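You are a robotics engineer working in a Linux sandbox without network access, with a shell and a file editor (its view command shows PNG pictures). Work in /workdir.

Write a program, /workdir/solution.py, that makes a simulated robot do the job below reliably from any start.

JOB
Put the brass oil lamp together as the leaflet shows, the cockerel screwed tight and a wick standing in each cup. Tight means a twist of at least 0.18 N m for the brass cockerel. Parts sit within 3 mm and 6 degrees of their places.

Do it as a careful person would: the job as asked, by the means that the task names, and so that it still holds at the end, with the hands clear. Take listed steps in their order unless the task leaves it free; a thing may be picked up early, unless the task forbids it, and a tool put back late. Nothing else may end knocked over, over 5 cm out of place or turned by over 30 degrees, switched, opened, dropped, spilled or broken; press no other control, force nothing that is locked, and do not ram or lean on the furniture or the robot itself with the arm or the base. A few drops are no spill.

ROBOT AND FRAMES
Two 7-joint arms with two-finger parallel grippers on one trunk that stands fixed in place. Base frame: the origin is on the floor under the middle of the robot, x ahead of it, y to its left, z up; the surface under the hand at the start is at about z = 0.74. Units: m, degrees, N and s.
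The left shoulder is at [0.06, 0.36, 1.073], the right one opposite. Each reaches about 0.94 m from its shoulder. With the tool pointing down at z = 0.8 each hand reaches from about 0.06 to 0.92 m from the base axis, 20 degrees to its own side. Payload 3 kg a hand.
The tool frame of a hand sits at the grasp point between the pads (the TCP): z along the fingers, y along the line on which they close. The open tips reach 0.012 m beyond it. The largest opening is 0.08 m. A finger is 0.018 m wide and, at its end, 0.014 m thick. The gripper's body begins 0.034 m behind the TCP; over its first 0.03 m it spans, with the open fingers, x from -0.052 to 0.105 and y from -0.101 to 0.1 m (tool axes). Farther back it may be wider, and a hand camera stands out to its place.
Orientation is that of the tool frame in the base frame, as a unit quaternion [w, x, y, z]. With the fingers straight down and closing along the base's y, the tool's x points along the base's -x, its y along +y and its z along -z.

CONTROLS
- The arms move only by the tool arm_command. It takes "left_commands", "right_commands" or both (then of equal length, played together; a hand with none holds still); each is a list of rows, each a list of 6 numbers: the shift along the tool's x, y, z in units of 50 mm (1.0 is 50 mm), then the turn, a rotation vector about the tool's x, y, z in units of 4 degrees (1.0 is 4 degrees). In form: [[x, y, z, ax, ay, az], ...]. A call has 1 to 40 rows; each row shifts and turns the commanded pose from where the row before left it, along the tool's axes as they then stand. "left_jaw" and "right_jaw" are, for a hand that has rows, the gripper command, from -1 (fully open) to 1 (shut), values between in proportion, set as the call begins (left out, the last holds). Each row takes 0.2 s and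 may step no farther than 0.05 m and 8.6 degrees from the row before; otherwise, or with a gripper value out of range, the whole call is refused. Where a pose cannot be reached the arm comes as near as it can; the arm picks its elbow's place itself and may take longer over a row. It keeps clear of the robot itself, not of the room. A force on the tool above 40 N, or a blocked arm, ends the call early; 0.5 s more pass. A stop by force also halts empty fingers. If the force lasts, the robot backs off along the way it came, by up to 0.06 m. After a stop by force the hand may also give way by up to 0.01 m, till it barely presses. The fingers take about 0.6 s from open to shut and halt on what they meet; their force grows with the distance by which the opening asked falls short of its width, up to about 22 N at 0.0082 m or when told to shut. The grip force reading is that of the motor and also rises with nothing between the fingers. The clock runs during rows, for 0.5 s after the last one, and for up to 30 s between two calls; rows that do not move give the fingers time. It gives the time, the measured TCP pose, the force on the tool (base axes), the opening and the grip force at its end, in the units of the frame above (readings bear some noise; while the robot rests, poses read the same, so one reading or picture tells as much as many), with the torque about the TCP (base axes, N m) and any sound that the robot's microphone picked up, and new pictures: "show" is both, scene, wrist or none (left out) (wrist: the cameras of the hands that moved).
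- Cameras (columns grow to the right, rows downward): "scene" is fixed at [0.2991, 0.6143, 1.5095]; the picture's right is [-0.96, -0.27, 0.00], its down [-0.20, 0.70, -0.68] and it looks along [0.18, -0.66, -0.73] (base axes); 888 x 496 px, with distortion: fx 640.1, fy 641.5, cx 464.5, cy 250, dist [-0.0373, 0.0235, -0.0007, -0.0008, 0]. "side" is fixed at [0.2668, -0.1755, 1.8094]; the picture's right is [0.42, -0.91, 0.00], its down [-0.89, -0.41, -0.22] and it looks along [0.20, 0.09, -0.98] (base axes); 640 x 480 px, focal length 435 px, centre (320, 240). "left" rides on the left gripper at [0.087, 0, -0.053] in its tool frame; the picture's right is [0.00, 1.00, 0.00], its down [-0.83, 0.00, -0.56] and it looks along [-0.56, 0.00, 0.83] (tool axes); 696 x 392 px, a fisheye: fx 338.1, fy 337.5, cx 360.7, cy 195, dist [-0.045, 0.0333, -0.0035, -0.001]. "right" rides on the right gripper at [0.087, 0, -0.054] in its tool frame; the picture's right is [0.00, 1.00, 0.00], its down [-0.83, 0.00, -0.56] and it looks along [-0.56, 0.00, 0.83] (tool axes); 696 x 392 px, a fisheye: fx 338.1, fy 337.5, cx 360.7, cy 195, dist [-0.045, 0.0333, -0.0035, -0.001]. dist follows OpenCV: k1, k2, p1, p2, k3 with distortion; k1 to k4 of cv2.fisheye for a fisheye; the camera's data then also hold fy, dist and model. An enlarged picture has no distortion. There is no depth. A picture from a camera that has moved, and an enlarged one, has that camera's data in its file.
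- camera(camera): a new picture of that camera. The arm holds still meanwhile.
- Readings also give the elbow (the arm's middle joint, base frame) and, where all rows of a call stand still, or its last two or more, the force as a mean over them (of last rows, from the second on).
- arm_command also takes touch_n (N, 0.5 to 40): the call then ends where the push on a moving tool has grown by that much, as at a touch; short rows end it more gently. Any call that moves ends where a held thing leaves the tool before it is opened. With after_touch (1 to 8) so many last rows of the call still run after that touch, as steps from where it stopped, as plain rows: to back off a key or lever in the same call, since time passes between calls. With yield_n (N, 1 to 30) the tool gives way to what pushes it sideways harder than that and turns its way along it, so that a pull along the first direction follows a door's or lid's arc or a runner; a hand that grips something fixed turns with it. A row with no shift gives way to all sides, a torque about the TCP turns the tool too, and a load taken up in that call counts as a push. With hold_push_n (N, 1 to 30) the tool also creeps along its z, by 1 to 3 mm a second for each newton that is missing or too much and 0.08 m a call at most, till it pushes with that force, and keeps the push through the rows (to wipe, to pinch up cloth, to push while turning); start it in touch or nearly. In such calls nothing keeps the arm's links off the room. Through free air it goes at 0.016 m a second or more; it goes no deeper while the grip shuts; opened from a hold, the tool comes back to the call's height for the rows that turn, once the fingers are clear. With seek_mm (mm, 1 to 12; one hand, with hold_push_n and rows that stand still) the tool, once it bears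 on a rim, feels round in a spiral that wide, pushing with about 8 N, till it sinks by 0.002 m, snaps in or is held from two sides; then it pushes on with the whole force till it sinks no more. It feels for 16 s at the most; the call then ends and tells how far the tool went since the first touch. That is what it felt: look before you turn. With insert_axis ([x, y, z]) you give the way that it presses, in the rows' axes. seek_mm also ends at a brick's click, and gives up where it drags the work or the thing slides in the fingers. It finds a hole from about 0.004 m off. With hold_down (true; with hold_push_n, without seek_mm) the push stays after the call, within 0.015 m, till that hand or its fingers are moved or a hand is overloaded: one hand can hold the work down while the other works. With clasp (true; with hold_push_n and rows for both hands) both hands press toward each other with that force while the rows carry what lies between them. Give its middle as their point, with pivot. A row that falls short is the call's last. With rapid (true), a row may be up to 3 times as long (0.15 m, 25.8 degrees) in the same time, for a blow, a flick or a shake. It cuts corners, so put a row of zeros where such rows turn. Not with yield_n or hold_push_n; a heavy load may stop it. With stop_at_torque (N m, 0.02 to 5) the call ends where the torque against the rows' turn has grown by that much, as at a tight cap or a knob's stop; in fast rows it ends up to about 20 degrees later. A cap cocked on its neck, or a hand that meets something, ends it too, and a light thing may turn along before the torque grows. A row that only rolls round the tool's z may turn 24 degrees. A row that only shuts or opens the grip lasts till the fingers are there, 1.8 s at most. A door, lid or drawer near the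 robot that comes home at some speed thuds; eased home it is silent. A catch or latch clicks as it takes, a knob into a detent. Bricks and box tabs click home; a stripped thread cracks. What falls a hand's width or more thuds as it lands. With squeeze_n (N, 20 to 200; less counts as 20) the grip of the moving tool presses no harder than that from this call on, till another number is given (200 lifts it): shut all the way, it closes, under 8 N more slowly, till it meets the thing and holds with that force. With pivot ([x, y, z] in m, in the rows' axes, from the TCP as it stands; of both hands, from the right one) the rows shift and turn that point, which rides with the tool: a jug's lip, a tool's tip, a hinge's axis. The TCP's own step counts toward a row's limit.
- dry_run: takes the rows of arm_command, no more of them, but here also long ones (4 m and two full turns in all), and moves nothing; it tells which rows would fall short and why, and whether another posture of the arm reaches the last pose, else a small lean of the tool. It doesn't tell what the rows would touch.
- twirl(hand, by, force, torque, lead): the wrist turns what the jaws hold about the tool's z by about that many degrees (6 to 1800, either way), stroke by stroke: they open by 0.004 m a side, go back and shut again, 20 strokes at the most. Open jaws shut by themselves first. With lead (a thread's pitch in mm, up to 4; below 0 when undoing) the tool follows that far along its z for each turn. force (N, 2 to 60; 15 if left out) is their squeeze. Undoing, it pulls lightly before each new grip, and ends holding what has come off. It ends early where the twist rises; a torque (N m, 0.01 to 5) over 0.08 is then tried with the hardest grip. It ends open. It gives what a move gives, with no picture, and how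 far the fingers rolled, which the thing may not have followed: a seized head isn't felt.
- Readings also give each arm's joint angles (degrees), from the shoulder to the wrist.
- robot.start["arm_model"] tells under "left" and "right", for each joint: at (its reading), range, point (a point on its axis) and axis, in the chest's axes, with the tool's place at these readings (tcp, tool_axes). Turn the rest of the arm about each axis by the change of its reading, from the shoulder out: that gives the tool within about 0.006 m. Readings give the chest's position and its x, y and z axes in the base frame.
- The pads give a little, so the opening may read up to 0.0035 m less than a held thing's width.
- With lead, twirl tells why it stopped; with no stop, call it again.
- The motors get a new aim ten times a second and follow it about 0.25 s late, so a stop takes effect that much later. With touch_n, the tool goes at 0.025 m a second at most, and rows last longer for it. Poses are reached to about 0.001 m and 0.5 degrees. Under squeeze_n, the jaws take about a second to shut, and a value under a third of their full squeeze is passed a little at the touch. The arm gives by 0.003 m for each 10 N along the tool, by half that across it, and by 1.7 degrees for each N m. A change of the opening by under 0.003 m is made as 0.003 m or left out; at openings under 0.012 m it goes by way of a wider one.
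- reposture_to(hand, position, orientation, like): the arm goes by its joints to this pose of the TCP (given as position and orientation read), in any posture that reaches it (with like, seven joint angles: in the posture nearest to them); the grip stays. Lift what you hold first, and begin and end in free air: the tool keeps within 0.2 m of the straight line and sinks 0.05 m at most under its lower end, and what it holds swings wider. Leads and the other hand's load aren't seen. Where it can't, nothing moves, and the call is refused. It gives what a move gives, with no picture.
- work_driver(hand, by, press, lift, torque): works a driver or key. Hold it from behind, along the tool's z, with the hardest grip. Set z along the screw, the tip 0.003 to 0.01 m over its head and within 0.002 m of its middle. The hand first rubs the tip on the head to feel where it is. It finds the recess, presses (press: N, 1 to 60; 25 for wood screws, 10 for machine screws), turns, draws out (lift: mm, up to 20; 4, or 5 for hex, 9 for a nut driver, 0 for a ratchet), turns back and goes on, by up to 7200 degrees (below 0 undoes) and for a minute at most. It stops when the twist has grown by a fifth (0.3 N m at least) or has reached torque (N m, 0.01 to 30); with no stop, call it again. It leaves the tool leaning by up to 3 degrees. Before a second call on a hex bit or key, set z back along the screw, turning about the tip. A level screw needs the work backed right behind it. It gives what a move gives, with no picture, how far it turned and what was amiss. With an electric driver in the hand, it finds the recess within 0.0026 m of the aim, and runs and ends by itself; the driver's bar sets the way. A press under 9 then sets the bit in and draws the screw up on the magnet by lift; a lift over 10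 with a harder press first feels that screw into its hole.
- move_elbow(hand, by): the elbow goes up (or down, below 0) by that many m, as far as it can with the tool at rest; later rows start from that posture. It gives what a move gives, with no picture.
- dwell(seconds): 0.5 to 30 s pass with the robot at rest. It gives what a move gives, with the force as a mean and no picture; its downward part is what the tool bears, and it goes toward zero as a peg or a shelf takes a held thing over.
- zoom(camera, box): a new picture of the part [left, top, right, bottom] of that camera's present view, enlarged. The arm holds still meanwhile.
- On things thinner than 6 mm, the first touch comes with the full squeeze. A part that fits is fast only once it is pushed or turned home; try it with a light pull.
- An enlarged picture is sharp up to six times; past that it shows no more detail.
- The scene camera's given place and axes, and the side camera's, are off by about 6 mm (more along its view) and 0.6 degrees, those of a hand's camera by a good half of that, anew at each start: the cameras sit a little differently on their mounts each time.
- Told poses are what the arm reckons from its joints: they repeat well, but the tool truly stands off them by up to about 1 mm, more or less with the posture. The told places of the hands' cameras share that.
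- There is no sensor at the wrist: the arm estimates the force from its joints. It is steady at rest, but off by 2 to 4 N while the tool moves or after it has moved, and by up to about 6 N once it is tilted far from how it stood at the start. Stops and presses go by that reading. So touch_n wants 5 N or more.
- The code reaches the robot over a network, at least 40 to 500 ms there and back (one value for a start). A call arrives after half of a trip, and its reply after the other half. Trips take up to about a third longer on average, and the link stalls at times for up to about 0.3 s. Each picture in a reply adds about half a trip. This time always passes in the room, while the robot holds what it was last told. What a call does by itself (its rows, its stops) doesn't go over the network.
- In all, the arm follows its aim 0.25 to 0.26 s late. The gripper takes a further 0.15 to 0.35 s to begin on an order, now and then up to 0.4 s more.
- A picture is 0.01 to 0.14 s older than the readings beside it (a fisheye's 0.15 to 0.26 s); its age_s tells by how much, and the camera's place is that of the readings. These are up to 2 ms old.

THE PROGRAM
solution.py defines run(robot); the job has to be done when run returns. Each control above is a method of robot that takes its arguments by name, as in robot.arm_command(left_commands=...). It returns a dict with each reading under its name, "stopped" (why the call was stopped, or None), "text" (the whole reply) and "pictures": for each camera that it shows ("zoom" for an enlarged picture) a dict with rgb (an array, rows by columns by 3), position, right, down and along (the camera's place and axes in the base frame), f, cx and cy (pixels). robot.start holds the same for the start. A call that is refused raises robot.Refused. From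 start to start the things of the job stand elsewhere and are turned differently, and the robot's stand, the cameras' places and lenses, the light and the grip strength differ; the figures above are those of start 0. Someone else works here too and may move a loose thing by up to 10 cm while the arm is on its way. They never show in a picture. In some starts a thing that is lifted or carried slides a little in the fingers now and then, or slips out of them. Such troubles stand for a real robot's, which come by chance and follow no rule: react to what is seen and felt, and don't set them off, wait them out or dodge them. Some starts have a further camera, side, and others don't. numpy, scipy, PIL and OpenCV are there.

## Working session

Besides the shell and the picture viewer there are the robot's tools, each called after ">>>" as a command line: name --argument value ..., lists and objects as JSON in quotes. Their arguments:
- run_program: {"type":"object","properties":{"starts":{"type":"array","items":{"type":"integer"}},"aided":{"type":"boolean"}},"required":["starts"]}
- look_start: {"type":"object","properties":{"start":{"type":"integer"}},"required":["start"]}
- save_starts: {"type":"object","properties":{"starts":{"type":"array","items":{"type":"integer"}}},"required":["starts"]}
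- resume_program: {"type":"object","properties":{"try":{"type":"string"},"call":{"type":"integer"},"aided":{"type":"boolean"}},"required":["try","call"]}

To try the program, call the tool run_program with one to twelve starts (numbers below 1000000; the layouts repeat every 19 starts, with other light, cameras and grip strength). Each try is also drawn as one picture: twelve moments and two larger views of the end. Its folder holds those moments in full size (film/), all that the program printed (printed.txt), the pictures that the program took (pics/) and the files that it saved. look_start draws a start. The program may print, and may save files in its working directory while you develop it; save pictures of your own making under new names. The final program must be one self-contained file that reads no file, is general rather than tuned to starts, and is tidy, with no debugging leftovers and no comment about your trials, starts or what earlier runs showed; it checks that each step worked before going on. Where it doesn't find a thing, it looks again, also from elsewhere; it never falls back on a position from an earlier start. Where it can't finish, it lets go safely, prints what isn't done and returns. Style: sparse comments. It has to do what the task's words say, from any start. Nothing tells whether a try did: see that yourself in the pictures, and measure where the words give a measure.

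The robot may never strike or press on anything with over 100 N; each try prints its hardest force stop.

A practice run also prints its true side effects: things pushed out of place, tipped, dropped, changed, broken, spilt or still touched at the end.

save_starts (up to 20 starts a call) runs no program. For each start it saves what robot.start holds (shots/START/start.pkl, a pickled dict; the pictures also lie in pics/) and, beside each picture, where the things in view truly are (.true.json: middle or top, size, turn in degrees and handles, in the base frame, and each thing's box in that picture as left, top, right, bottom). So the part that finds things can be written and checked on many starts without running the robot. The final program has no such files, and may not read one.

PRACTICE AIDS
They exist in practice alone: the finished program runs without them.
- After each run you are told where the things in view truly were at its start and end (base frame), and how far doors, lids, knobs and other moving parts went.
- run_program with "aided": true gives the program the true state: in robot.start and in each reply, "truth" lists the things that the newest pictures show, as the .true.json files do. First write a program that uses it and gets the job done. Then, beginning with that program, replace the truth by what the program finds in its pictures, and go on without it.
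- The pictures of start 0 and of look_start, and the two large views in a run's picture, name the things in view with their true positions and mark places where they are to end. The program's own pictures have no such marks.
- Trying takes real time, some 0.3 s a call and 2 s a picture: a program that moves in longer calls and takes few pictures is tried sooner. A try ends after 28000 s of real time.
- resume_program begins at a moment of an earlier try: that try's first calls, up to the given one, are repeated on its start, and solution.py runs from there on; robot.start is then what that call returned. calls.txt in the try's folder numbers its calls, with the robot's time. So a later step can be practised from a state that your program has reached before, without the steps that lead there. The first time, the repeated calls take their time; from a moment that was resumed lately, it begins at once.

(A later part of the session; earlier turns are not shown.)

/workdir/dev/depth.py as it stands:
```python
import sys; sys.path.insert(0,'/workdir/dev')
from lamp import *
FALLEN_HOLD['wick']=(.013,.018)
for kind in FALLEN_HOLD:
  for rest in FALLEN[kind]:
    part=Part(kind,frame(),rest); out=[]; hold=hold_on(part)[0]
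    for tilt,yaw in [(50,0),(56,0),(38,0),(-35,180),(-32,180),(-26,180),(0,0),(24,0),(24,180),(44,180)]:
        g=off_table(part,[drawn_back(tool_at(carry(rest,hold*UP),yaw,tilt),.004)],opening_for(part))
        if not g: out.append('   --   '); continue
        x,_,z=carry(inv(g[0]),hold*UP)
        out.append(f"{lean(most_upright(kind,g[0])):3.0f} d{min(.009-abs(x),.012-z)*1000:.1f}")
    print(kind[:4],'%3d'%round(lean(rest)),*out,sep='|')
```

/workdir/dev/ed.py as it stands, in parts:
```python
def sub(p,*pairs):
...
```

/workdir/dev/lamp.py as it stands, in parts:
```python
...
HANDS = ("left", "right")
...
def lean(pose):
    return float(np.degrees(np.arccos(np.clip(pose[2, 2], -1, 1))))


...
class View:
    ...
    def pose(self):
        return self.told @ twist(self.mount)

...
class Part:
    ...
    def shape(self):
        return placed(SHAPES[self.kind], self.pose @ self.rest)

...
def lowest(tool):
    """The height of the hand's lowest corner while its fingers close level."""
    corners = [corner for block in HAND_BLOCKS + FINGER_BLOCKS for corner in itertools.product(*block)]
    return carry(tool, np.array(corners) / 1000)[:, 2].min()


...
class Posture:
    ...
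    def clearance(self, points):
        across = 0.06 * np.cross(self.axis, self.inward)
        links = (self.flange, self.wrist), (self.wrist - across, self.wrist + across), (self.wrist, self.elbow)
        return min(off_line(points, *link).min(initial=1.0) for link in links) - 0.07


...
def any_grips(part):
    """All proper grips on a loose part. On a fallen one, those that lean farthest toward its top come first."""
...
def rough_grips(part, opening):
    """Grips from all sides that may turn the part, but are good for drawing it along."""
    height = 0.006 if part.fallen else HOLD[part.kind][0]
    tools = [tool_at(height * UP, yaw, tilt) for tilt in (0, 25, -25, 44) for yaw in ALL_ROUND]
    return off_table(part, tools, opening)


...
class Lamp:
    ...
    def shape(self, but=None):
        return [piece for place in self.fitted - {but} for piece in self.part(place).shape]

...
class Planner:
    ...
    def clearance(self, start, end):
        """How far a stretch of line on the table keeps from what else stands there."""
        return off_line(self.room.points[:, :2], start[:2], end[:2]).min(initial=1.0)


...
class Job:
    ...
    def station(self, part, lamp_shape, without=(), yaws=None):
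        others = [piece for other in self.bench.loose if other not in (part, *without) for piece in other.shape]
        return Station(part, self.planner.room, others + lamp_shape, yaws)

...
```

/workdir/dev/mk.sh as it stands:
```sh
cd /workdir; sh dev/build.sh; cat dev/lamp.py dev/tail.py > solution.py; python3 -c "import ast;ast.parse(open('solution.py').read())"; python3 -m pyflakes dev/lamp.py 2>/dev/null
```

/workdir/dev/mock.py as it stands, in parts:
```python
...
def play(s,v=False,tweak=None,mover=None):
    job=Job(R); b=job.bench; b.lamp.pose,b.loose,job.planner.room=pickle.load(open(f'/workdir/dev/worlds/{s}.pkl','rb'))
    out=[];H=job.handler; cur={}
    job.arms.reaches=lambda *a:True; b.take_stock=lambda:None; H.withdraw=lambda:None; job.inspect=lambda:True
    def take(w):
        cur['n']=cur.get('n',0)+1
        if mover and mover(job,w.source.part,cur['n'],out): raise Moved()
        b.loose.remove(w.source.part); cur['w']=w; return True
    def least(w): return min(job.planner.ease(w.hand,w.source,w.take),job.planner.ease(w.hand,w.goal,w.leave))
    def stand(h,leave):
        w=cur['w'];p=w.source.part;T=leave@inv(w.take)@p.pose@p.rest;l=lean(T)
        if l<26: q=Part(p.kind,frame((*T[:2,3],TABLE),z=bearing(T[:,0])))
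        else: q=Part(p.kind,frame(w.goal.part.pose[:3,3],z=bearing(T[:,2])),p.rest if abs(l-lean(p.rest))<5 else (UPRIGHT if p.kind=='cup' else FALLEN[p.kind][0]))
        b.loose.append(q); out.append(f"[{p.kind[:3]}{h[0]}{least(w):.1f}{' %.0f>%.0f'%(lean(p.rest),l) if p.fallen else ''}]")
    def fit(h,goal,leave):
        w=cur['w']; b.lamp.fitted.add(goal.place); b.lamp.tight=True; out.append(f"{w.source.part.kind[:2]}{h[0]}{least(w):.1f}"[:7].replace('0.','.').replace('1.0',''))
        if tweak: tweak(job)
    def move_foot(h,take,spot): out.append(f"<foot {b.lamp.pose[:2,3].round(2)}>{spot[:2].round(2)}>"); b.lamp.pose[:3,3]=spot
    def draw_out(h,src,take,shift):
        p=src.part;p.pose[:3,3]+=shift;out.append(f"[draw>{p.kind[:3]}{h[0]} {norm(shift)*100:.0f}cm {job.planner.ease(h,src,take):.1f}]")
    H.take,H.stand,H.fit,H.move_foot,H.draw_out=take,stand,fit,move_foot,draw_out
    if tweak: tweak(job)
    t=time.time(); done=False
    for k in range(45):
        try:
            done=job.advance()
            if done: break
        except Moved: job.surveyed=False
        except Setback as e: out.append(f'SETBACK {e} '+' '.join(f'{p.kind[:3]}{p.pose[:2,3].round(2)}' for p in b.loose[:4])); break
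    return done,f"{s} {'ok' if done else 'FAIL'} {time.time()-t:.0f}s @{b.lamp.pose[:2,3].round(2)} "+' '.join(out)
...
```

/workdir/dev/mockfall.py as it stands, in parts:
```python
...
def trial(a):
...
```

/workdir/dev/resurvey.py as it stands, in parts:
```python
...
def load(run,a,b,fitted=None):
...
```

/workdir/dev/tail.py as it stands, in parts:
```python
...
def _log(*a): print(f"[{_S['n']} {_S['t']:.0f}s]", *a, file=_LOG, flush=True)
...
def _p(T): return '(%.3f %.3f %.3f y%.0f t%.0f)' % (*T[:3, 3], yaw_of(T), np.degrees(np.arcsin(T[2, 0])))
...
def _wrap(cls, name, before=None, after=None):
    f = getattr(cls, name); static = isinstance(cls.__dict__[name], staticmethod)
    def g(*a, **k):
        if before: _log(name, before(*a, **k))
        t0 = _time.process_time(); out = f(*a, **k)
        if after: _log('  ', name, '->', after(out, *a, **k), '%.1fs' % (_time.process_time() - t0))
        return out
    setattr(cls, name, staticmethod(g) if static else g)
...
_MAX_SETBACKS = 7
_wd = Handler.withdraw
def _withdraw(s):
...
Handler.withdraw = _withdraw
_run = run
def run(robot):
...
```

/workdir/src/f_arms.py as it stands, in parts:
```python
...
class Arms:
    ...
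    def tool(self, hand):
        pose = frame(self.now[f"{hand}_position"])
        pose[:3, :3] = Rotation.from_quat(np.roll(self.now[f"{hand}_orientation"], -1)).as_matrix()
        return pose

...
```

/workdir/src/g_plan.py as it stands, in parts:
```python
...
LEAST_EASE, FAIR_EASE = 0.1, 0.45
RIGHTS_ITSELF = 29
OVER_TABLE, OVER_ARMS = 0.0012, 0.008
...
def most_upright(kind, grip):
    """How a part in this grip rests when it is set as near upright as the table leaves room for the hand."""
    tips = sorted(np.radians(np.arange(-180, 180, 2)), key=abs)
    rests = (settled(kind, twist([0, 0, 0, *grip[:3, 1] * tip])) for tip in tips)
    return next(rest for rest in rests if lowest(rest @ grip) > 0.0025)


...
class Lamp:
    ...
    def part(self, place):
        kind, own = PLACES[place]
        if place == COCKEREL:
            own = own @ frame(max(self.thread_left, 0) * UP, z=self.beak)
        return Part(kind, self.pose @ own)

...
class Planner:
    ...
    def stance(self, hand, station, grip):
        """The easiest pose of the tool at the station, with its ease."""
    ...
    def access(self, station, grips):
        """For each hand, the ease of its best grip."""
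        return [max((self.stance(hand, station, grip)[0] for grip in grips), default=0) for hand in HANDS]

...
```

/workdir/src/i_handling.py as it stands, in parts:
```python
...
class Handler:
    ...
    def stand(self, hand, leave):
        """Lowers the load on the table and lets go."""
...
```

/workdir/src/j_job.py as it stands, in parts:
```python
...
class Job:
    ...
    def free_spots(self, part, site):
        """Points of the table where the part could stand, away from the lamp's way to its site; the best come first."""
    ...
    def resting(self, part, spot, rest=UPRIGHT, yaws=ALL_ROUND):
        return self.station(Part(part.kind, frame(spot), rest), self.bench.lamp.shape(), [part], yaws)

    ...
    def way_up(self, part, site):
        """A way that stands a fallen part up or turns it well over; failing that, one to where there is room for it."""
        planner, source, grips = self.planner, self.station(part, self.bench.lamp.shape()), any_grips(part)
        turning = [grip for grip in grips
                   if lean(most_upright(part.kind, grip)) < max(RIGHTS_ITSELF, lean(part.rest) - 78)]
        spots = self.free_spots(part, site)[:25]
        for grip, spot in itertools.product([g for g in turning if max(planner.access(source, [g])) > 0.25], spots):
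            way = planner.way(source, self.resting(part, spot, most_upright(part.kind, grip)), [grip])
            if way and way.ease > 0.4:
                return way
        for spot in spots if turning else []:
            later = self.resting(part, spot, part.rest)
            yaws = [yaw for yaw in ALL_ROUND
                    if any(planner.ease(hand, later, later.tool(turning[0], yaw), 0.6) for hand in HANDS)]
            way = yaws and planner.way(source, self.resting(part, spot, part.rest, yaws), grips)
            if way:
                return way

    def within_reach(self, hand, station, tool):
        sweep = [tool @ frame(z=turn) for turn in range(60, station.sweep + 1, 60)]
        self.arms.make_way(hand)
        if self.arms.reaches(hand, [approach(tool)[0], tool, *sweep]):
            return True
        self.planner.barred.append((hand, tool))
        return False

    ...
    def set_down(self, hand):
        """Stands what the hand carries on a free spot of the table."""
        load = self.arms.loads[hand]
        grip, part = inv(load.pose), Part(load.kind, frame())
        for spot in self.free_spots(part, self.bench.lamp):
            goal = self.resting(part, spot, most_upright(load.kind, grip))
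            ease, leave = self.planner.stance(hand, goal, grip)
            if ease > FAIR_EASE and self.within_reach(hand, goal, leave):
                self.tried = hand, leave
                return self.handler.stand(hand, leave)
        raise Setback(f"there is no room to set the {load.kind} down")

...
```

```bash
cd /workdir; python3 - <<'E'
import sys; sys.path.insert(0,'dev')
from ed import sub
sub('src/j_job.py',('''        for spot in self.free_spots(part, self.bench.lamp):
            goal = self.resting(part, spot, most_upright(load.kind, grip))
            ease, leave = self.planner.stance(hand, goal, grip)
            if ease > FAIR_EASE and self.within_reach(hand, goal, leave):
                self.tried = hand, leave
                return self.handler.stand(hand, leave)
''','''        rest = most_upright(load.kind, grip)
        for wanted, spot in itertools.product((FAIR_EASE, 0), self.free_spots(part, self.bench.lamp)):
            goal = self.resting(part, spot, rest)
            ease, leave = self.planner.stance(hand, goal, grip)
            if ease > wanted and self.within_reach(hand, goal, leave):
                self.tried = hand, leave
                return self.handler.stand(hand, leave)
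        self.planner.barred.clear()
'''))
sub('dev/tail.py',(('_wd = Handler.withdraw','_run = run'),'''_at = Job.attempt
def _attempt(s, step):
    def g():
        try: return step()
        except Setback: raise
        except Exception:
            _log('BUG', _tb.format_exc()[-900:]); _S['set'].append('bug')
            if len(_S['set']) > _MAX_SETBACKS: raise SystemExit('too many setbacks')
            raise
    return _at(s, g)
Job.attempt = _attempt
_wrap(Arms, 'unwind', lambda s, h: f"{h} {_p(s.tool(h))} {s.now[h + '_joint angles']}")
'''))
E
sh dev/build.sh; python3 dev/lint.py; OMP_NUM_THREADS=1 python3 dev/depth.py | tail -2; cat dev/mockfall.py | head -50
```

```text
once: ['numpy']
undefined: {'touch'}
ignore {'mask'}
long: []
wick|108| 24 d4.5| 20 d-0.2| 36 d3.9| 22 d1.8| 26 d3.8| 32 d3.9|118 d6.6| 50 d4.0|112 d4.0|114 d4.1
wick| 90|  8 d5.3|  4 d0.8| 18 d4.8|  8 d2.8| 12 d4.8| 14 d5.0|130 d7.8| 32 d5.1| 62 d5.1|114 d5.0
import sys; sys.path.insert(0,'/workdir/dev')
from mock import *
class Stop(Exception): pass
def trial(a):
    s,seed,kind=a; rng=np.random.default_rng(seed); first=[p for p,(k,_) in enumerate(PLACES) if k==kind][0]; k=first+(rng.integers(5) if kind in('cup','wick') else 0); st={}
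    def tweak(job):
        b=job.bench
        if 'at' in st and len(b.lamp.fitted)>k and not any(p.fallen for p in b.loose): b.lamp.fitted=set(range(15)); return
        if len(b.lamp.fitted)==k and 'at' not in st:
            p=[q for q in b.loose if q.kind==kind][0]; p.rest=FALLEN[kind][rng.integers(len(FALLEN[kind]))]
            for _ in range(200):
                T=frame(p.pose[:3,3]+[*rng.uniform(-.05,.05,2),0],z=rng.uniform(0,360))
                if all(apart(T,q.pose)>p.radius+q.radius for q in b.loose+[b.lamp.part(0)] if q is not p) and job.planner.clearance(T[:3,3],T[:3,3])>.03: break
            p.pose=T; st['at']=f"{kind[:4]} {T[:2,3].round(2)} h{bearing(T[:,0]):.0f} l{lean(p.rest):.0f}"
    d,line=play(s,tweak=tweak)
    import re
    return f"{st.get('at')}: {' '.join(line.split()[:3])} "+' '.join(re.findall(r'\[[a-z][^\]]*>[^\]]*\]|SETBACK [a-z ]*',line))
if __name__=='__main__':
    from multiprocessing import Pool
    L=sorted(int(f.split('/')[-1][:-4]) for f in glob.glob('/workdir/dev/worlds/*.pkl'))
    kinds=sys.argv[2:] or ['bulbous stem','ribbed stem','cockerel','cup','wick']; seed=int(sys.argv[1])
    with Pool(2) as P:
        for line in P.imap(trial,[(L[(seed*7+i*5+j)%len(L)],seed*100+i*10+j,k) for i,k in enumerate(kinds) for j in range(5)]): print(line,flush=True)
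```

```bash
cd /workdir; export OMP_NUM_THREADS=1; (time timeout 550 python3 dev/mockfall.py 3 wick wick wick wick) 2>&1 | cut -c1-170
```

```text
multiprocessing.pool.RemoteTraceback: 
"""
Traceback (most recent call last):
  File "/workdir/dev/mockfall.py", line 15, in trial
    d,line=play(s,tweak=tweak)
           ~~~~^^^^^^^^^^^^^^^
  File "/workdir/dev/mock.py", line 32, in play
    done=job.advance()
  File "/workdir/dev/lamp.py", line 1961, in advance
    self.fit_next()
    ~~~~~~~~~~~~~^^
  File "/workdir/dev/lamp.py", line 1869, in fit_next
    self.follow(way)
    ~~~~~~~~~~~^^^^^
  File "/workdir/dev/lamp.py", line 1774, in follow
    if not all(self.within_reach(way.hand, *end) for end in ((way.source, way.take), (way.goal, way.leave))):
           ~~~^^^^^^^^^^^^^^^^^^^^^^^^^^^^^^^^^^^^^^^^^^^^^^^^^^^^^^^^^^^^^^^^^^^^^^^^^^^^^^^^^^^^^^^^^^^^^^
  File "/workdir/dev/lamp.py", line 1774, in <genexpr>
    if not all(self.within_reach(way.hand, *end) for end in ((way.source, way.take), (way.goal, way.leave))):
               ~~~~~~~~~~~~~~~~~^^^^^^^^^^^^^^^^
  File "/workdir/dev/lamp.py", line 1766, in within_reach
    self.arms.make_way(hand)
    ~~~~~~~~~~~~~~~~~~^^^^^^
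  File "/workdir/dev/lamp.py", line 816, in make_way
    self.park(HANDS[hand == "left"])
    ~~~~~~~~~^^^^^^^^^^^^^^^^^^^^^^^
  File "/workdir/dev/lamp.py", line 812, in park
    if apart(self.tool(hand), PARKED[hand]) > 0.02:
             ~~~~~~~~~^^^^^^
  File "/workdir/dev/lamp.py", line 760, in tool
    pose = frame(self.now[f"{hand}_position"])
                 ~~~~~~~~^^^^^^^^^^^^^^^^^^^^
KeyError: 'right_position'
"""

The above exception was the direct cause of the following exception:

Traceback (most recent call last):
  File "/workdir/dev/mockfall.py", line 23, in <module>
    for line in P.imap(trial,[(L[(seed*7+i*5+j)%len(L)],seed*100+i*10+j,k) for i,k in enumerate(kinds) for j in range(5)]): print(line,flush=True)
                ~~~~~~^^^^^^^^^^^^^^^^^^^^^^^^^^^^^^^^^^^^^^^^^^^^^^^^^^^^^^^^^^^^^^^^^^^^^^^^^^^^^^^^^^^^^^^^^^^^^^^^^^^^
KeyError: 'right_position'

real	0m2.262s
user	0m3.442s
sys	0m0.470s
```

```bash
cd /workdir; export OMP_NUM_THREADS=1; grep -n 'reaches' dev/mock.py | cut -c1-200; sed -i 's/job.arms.reaches=/job.arms.make_way=lambda h:None; job.arms.reaches=/' dev/mock.py; (time timeout 550 python3 dev/mockfall.py 3 wick wick wick wick) 2>&1 | tail -25 | cut -c1-170
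```

```text
10:    job.arms.reaches=lambda *a:True; b.take_stock=lambda:None; H.withdraw=lambda:None; job.inspect=lambda:True

real	0m5.151s
user	0m8.834s
sys	0m0.815s
```

```bash
cd /workdir; export OMP_NUM_THREADS=1; sed -n 7,45p dev/mock.py | cut -c1-220; python3 dev/mockfall.py 3 wick | head
```

```text
def play(s,v=False,tweak=None,mover=None):
    job=Job(R); b=job.bench; b.lamp.pose,b.loose,job.planner.room=pickle.load(open(f'/workdir/dev/worlds/{s}.pkl','rb'))
    out=[];H=job.handler; cur={}
    job.arms.make_way=lambda h:None; job.arms.reaches=lambda *a:True; b.take_stock=lambda:None; H.withdraw=lambda:None; job.inspect=lambda:True
    def take(w):
        cur['n']=cur.get('n',0)+1
        if mover and mover(job,w.source.part,cur['n'],out): raise Moved()
        b.loose.remove(w.source.part); cur['w']=w; return True
    def least(w): return min(job.planner.ease(w.hand,w.source,w.take),job.planner.ease(w.hand,w.goal,w.leave))
    def stand(h,leave):
        w=cur['w'];p=w.source.part;T=leave@inv(w.take)@p.pose@p.rest;l=lean(T)
        if l<26: q=Part(p.kind,frame((*T[:2,3],TABLE),z=bearing(T[:,0])))
        else: q=Part(p.kind,frame(w.goal.part.pose[:3,3],z=bearing(T[:,2])),p.rest if abs(l-lean(p.rest))<5 else (UPRIGHT if p.kind=='cup' else FALLEN[p.kind][0]))
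        b.loose.append(q); out.append(f"[{p.kind[:3]}{h[0]}{least(w):.1f}{' %.0f>%.0f'%(lean(p.rest),l) if p.fallen else ''}]")
    def fit(h,goal,leave):
        w=cur['w']; b.lamp.fitted.add(goal.place); b.lamp.tight=True; out.append(f"{w.source.part.kind[:2]}{h[0]}{least(w):.1f}"[:7].replace('0.','.').replace('1.0',''))
        if tweak: tweak(job)
    def move_foot(h,take,spot): out.append(f"<foot {b.lamp.pose[:2,3].round(2)}>{spot[:2].round(2)}>"); b.lamp.pose[:3,3]=spot
    def draw_out(h,src,take,shift):
        p=src.part;p.pose[:3,3]+=shift;out.append(f"[draw>{p.kind[:3]}{h[0]} {norm(shift)*100:.0f}cm {job.planner.ease(h,src,take):.1f}]")
    H.take,H.stand,H.fit,H.move_foot,H.draw_out=take,stand,fit,move_foot,draw_out
    if tweak: tweak(job)
    t=time.time(); done=False
    for k in range(45):
        try:
            done=job.advance()
            if done: break
        except Moved: job.surveyed=False
        except Setback as e: out.append(f'SETBACK {e} '+' '.join(f'{p.kind[:3]}{p.pose[:2,3].round(2)}' for p in b.loose[:4])); break
    return done,f"{s} {'ok' if done else 'FAIL'} {time.time()-t:.0f}s @{b.lamp.pose[:2,3].round(2)} "+' '.join(out)
if __name__=='__main__':
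    L=[int(a) for a in sys.argv[1:] if a.isdigit()] or sorted(int(f.split('/')[-1][:-4]) for f in glob.glob('/workdir/dev/worlds/*.pkl'))
    from multiprocessing import Pool
    with Pool(2) as P:
        for d,line in P.imap(play,L): print(line,flush=True)
```

```bash
cd /workdir; export OMP_NUM_THREADS=1; sed -i 's/if l<26:/if l<RIGHTS_ITSELF:/' dev/mock.py; sed -n 1,6p dev/mock.py; ls dev/worlds | wc -l; python3 dev/mockfall.py 3 wick; echo rc $?; python3 dev/mock.py 3; echo rc $?
```

```text
"""mock.py layouts... [-v] [-fall kind] [-move] : the planner alone"""
import sys,pickle,time,glob
sys.path.insert(0,'/workdir/dev')
from lamp import *
class R: start={}; Refused=KeyError
class Moved(Exception): pass
19
rc 0
3 ok 11s @[ 0.43 -0.03] bul crl ril col cur.9 cul.9 cur.9 cul.9 cur.9 wil wir wir.6 wir.6 wil.6
rc 0
```

```bash
cd /workdir; export OMP_NUM_THREADS=1; tail -c 600 dev/mockfall.py; echo; ls -la dev/mockfall.py; python3 - <<'E'
import sys; sys.path.insert(0,'dev')
import mockfall
print(mockfall.trial((3,300,'wick')))
E
```

```text
 d,line=play(s,tweak=tweak)
    import re
    return f"{st.get('at')}: {' '.join(line.split()[:3])} "+' '.join(re.findall(r'\[[a-z][^\]]*>[^\]]*\]|SETBACK [a-z ]*',line))
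if __name__=='__main__':
    from multiprocessing import Pool
    L=sorted(int(f.split('/')[-1][:-4]) for f in glob.glob('/workdir/dev/worlds/*.pkl'))
    kinds=sys.argv[2:] or ['bulbous stem','ribbed stem','cockerel','cup','wick']; seed=int(sys.argv[1])
    with Pool(2) as P:
        for line in P.imap(trial,[(L[(seed*7+i*5+j)%len(L)],seed*100+i*10+j,k) for i,k in enumerate(kinds) for j in range(5)]): print(line,flush=True)

-rw-r--r-- 1 agent agent 1598 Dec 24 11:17 dev/mockfall.pyTraceback (most recent call last):
  File "<stdin>", line 3, in <module>
  File "/workdir/dev/mockfall.py", line 15, in trial
    d,line=play(s,tweak=tweak)
           ~~~~^^^^^^^^^^^^^^^
  File "/workdir/dev/mock.py", line 32, in play
    done=job.advance()
  File "/workdir/dev/lamp.py", line 1961, in advance
    self.fit_next()
    ~~~~~~~~~~~~~^^
  File "/workdir/dev/lamp.py", line 1866, in fit_next
    detour = self.way_aside(part, lamp)
  File "/workdir/dev/lamp.py", line 1726, in way_aside
    return self.way_up(part, site)
           ~~~~~~~~~~~^^^^^^^^^^^^
  File "/workdir/dev/lamp.py", line 1750, in way_up
    if lean(most_upright(part.kind, grip)) < max(RIGHTS_ITSELF, lean(part.rest) - 78)]
            ~~~~~~~~~~~~^^^^^^^^^^^^^^^^^
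  File "/workdir/dev/lamp.py", line 944, in most_upright
    return next(rest for rest in rests if lowest(rest @ grip) > 0.0025)
StopIteration
```

```bash
cd /workdir; export OMP_NUM_THREADS=1; python3 - <<'E'
import sys; sys.path.insert(0,'dev')
from ed import sub
sub('src/g_plan.py',('return next(rest for rest in rests if lowest(rest @ grip) > 0.0025)','return max(rests, key=lambda rest: min(lowest(rest @ grip), 2 * OVER_TABLE))'))
sub('src/j_job.py',(('        turning = [grip for grip in grips','        for spot in spots if turning else []:'),'''        turning = [(grip, rest) for grip in grips
                   if lean(rest := most_upright(part.kind, grip)) < max(RIGHTS_ITSELF, lean(part.rest) - 78)]
        spots = self.free_spots(part, site)[:25]
        for grip, rest in turning:
            for spot in spots if max(planner.access(source, [grip])) > 0.25 else []:
                way = planner.way(source, self.resting(part, spot, rest), [grip])
                if way and way.ease > 0.4:
                    return way
'''),('later.tool(turning[0], yaw)','later.tool(turning[0][0], yaw)'))
E
sh dev/build.sh; (time timeout 550 python3 dev/mockfall.py 3 wick wick wick wick) 2>&1 | tail -25 | cut -c1-170
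```

```text
wick [ 0.46 -0.23] h91 l90: 2 ok 5s [wicr1.0 90>8]
wick [ 0.48 -0.31] h-26 l108: 3 ok 15s [draw>wicr 5cm 1.0] [wicl0.7 108>108] [wicl1.0 108>24]
wick [ 0.73 -0.05] h-160 l90: 4 ok 7s [wicl1.0 90>8]
wick [ 0.69 -0.14] h99 l108: 5 ok 9s [wicr1.0 108>108] [wicr1.0 108>24]
wick [ 0.75 -0.26] h-134 l90: 6 ok 16s [draw>wicr 5cm 0.6] [wicr0.3 90>12]
wick [ 0.48 -0.16] h-114 l90: 7 ok 25s [wicr0.5 90>8]
wick [ 0.63 -0.12] h-108 l108: 8 ok 9s [wicr0.5 108>26]
wick [ 0.74 -0.2 ] h7 l90: 9 ok 10s [draw>wicr 4cm 1.0] [wicr0.6 90>90] [wicl1.0 90>8]
wick [ 0.56 -0.19] h145 l90: 10 ok 24s [wicr1.0 90>8]
wick [0.46 0.02] h-155 l90: 11 ok 11s [wicl1.0 90>8]
wick [ 0.69 -0.16] h-129 l90: 12 ok 11s [wicr0.7 90>8]
wick [ 0.48 -0.37] h-99 l90: 13 ok 36s [wicr1.0 90>90] [wicl1.0 90>8]
wick [ 0.45 -0.16] h94 l108: 14 ok 10s [wicr1.0 108>24]
wick [ 0.88 -0.2 ] h-142 l108: 15 ok 8s [wicr0.7 108>26]
wick [0.67 0.02] h112 l108: 16 ok 10s [wicr0.5 108>108] [wicr0.7 108>24]
wick [ 0.75 -0.05] h99 l90: 17 FAIL 14s SETBACK no hand can bring the wick to its place wic
wick [ 0.51 -0.2 ] h111 l108: 18 ok 9s [wicr1.0 108>24]
wick [ 0.65 -0.11] h-123 l108: 0 ok 13s [wicr0.5 108>24]
wick [ 0.71 -0.08] h-70 l90: 1 FAIL 16s SETBACK no hand can bring the wick to its place wic
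wick [ 0.63 -0.23] h114 l108: 2 ok 5s [wicr0.7 108>24]

real	2m12.515s
user	4m15.522s
sys	0m5.927s
```

```bash
cd /workdir; export OMP_NUM_THREADS=1; cat > dev/dbg.py <<'E'
import sys; sys.path.insert(0,'/workdir/dev')
import mockfall, mock, lamp
from lamp import *
J={}
fn=Job.fit_next
def g(s):
    J['j']=s; return fn(s)
Job.fit_next=g
for a in [(17,330,'wick'),(1,333,'wick')]:
    print(mockfall.trial(a))
    j=J['j']; b=j.bench
    print('lamp',b.lamp.pose[:2,3].round(3),len(b.lamp.fitted))
    for p in b.loose:
        print(p.kind,p.pose[:2,3].round(3),round(lean(p.rest)),'acc',round(j.access(p,b.lamp.shape()),2),'clear',round(j.planner.clearance(p.pose[:3,3],p.pose[:3,3]),3))
        if p.fallen:
            src=j.station(p,b.lamp.shape())
            print([np.round(j.planner.access(src,[g]),2).tolist() for g in any_grips(p)])
            src.opening=.05
            print(sorted([round(j.planner.ease(h,src,src.tool(g,0),0),2) for g in rough_grips(p,.05) for h in HANDS])[-6:], len(j.free_spots(p,b.lamp)))
E
python3 dev/dbg.py
```

```text
wick [ 0.75 -0.05] h99 l90: 17 FAIL 17s SETBACK no hand can bring the wick to its place wic
lamp [ 0.578 -0.076] 14
wick [ 0.754 -0.045] 90 acc 0.0 clear 0.087
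[[0.0, 0.0], [0.0, 0.0], [0.0, 0.0], [0.0, 0.0], [0.0, 0.0], [0.0, 0.0], [0.0, 0.0], [0.0, 0.0], [0.0, 0.0]]
[0.0, 0.0, 0.0, 0.0, 0.0, 0.0] 224
wick [ 0.71 -0.08] h-70 l90: 1 FAIL 16s SETBACK no hand can bring the wick to its place wic
lamp [0.565 0.042] 14
wick [ 0.709 -0.078] 90 acc 0.0 clear 0.041
[[0.0, 0.0], [0.0, 0.0], [0.0, 0.0], [0.0, 0.0], [0.0, 0.0], [0.0, 0.0], [0.0, 0.0], [0.0, 0.0], [0.0, 0.0]]
[0.0, 0.0, 0.0, 0.0, 0.0, 0.0] 212
```

```bash
cd /workdir; cat dev/mkdrop.sh; grep -h '^_DROP = {.\+}' runs/016_start57/solution.py; sh dev/mkdrop.sh "{'wick':.4,'cup':.15,'cockerel':.3,'ribbed stem':.3,'bulbous stem':.3,'crown':.15}"; tail -3 solution.py
```

```text
cd /workdir; sh dev/mk.sh; echo "_DROP.update($1); _MAX_SETBACKS = 7" >> solution.py
    _pickle.dump(_S['fits'], open('fits.pkl', 'wb'))
    print('DONE' if _S.get('done') else 'FAILED', _S['n'], 'calls', _S['t'], 's')
_DROP.update({'wick':.4,'cup':.15,'cockerel':.3,'ribbed stem':.3,'bulbous stem':.3,'crown':.15}); _MAX_SETBACKS = 7
```

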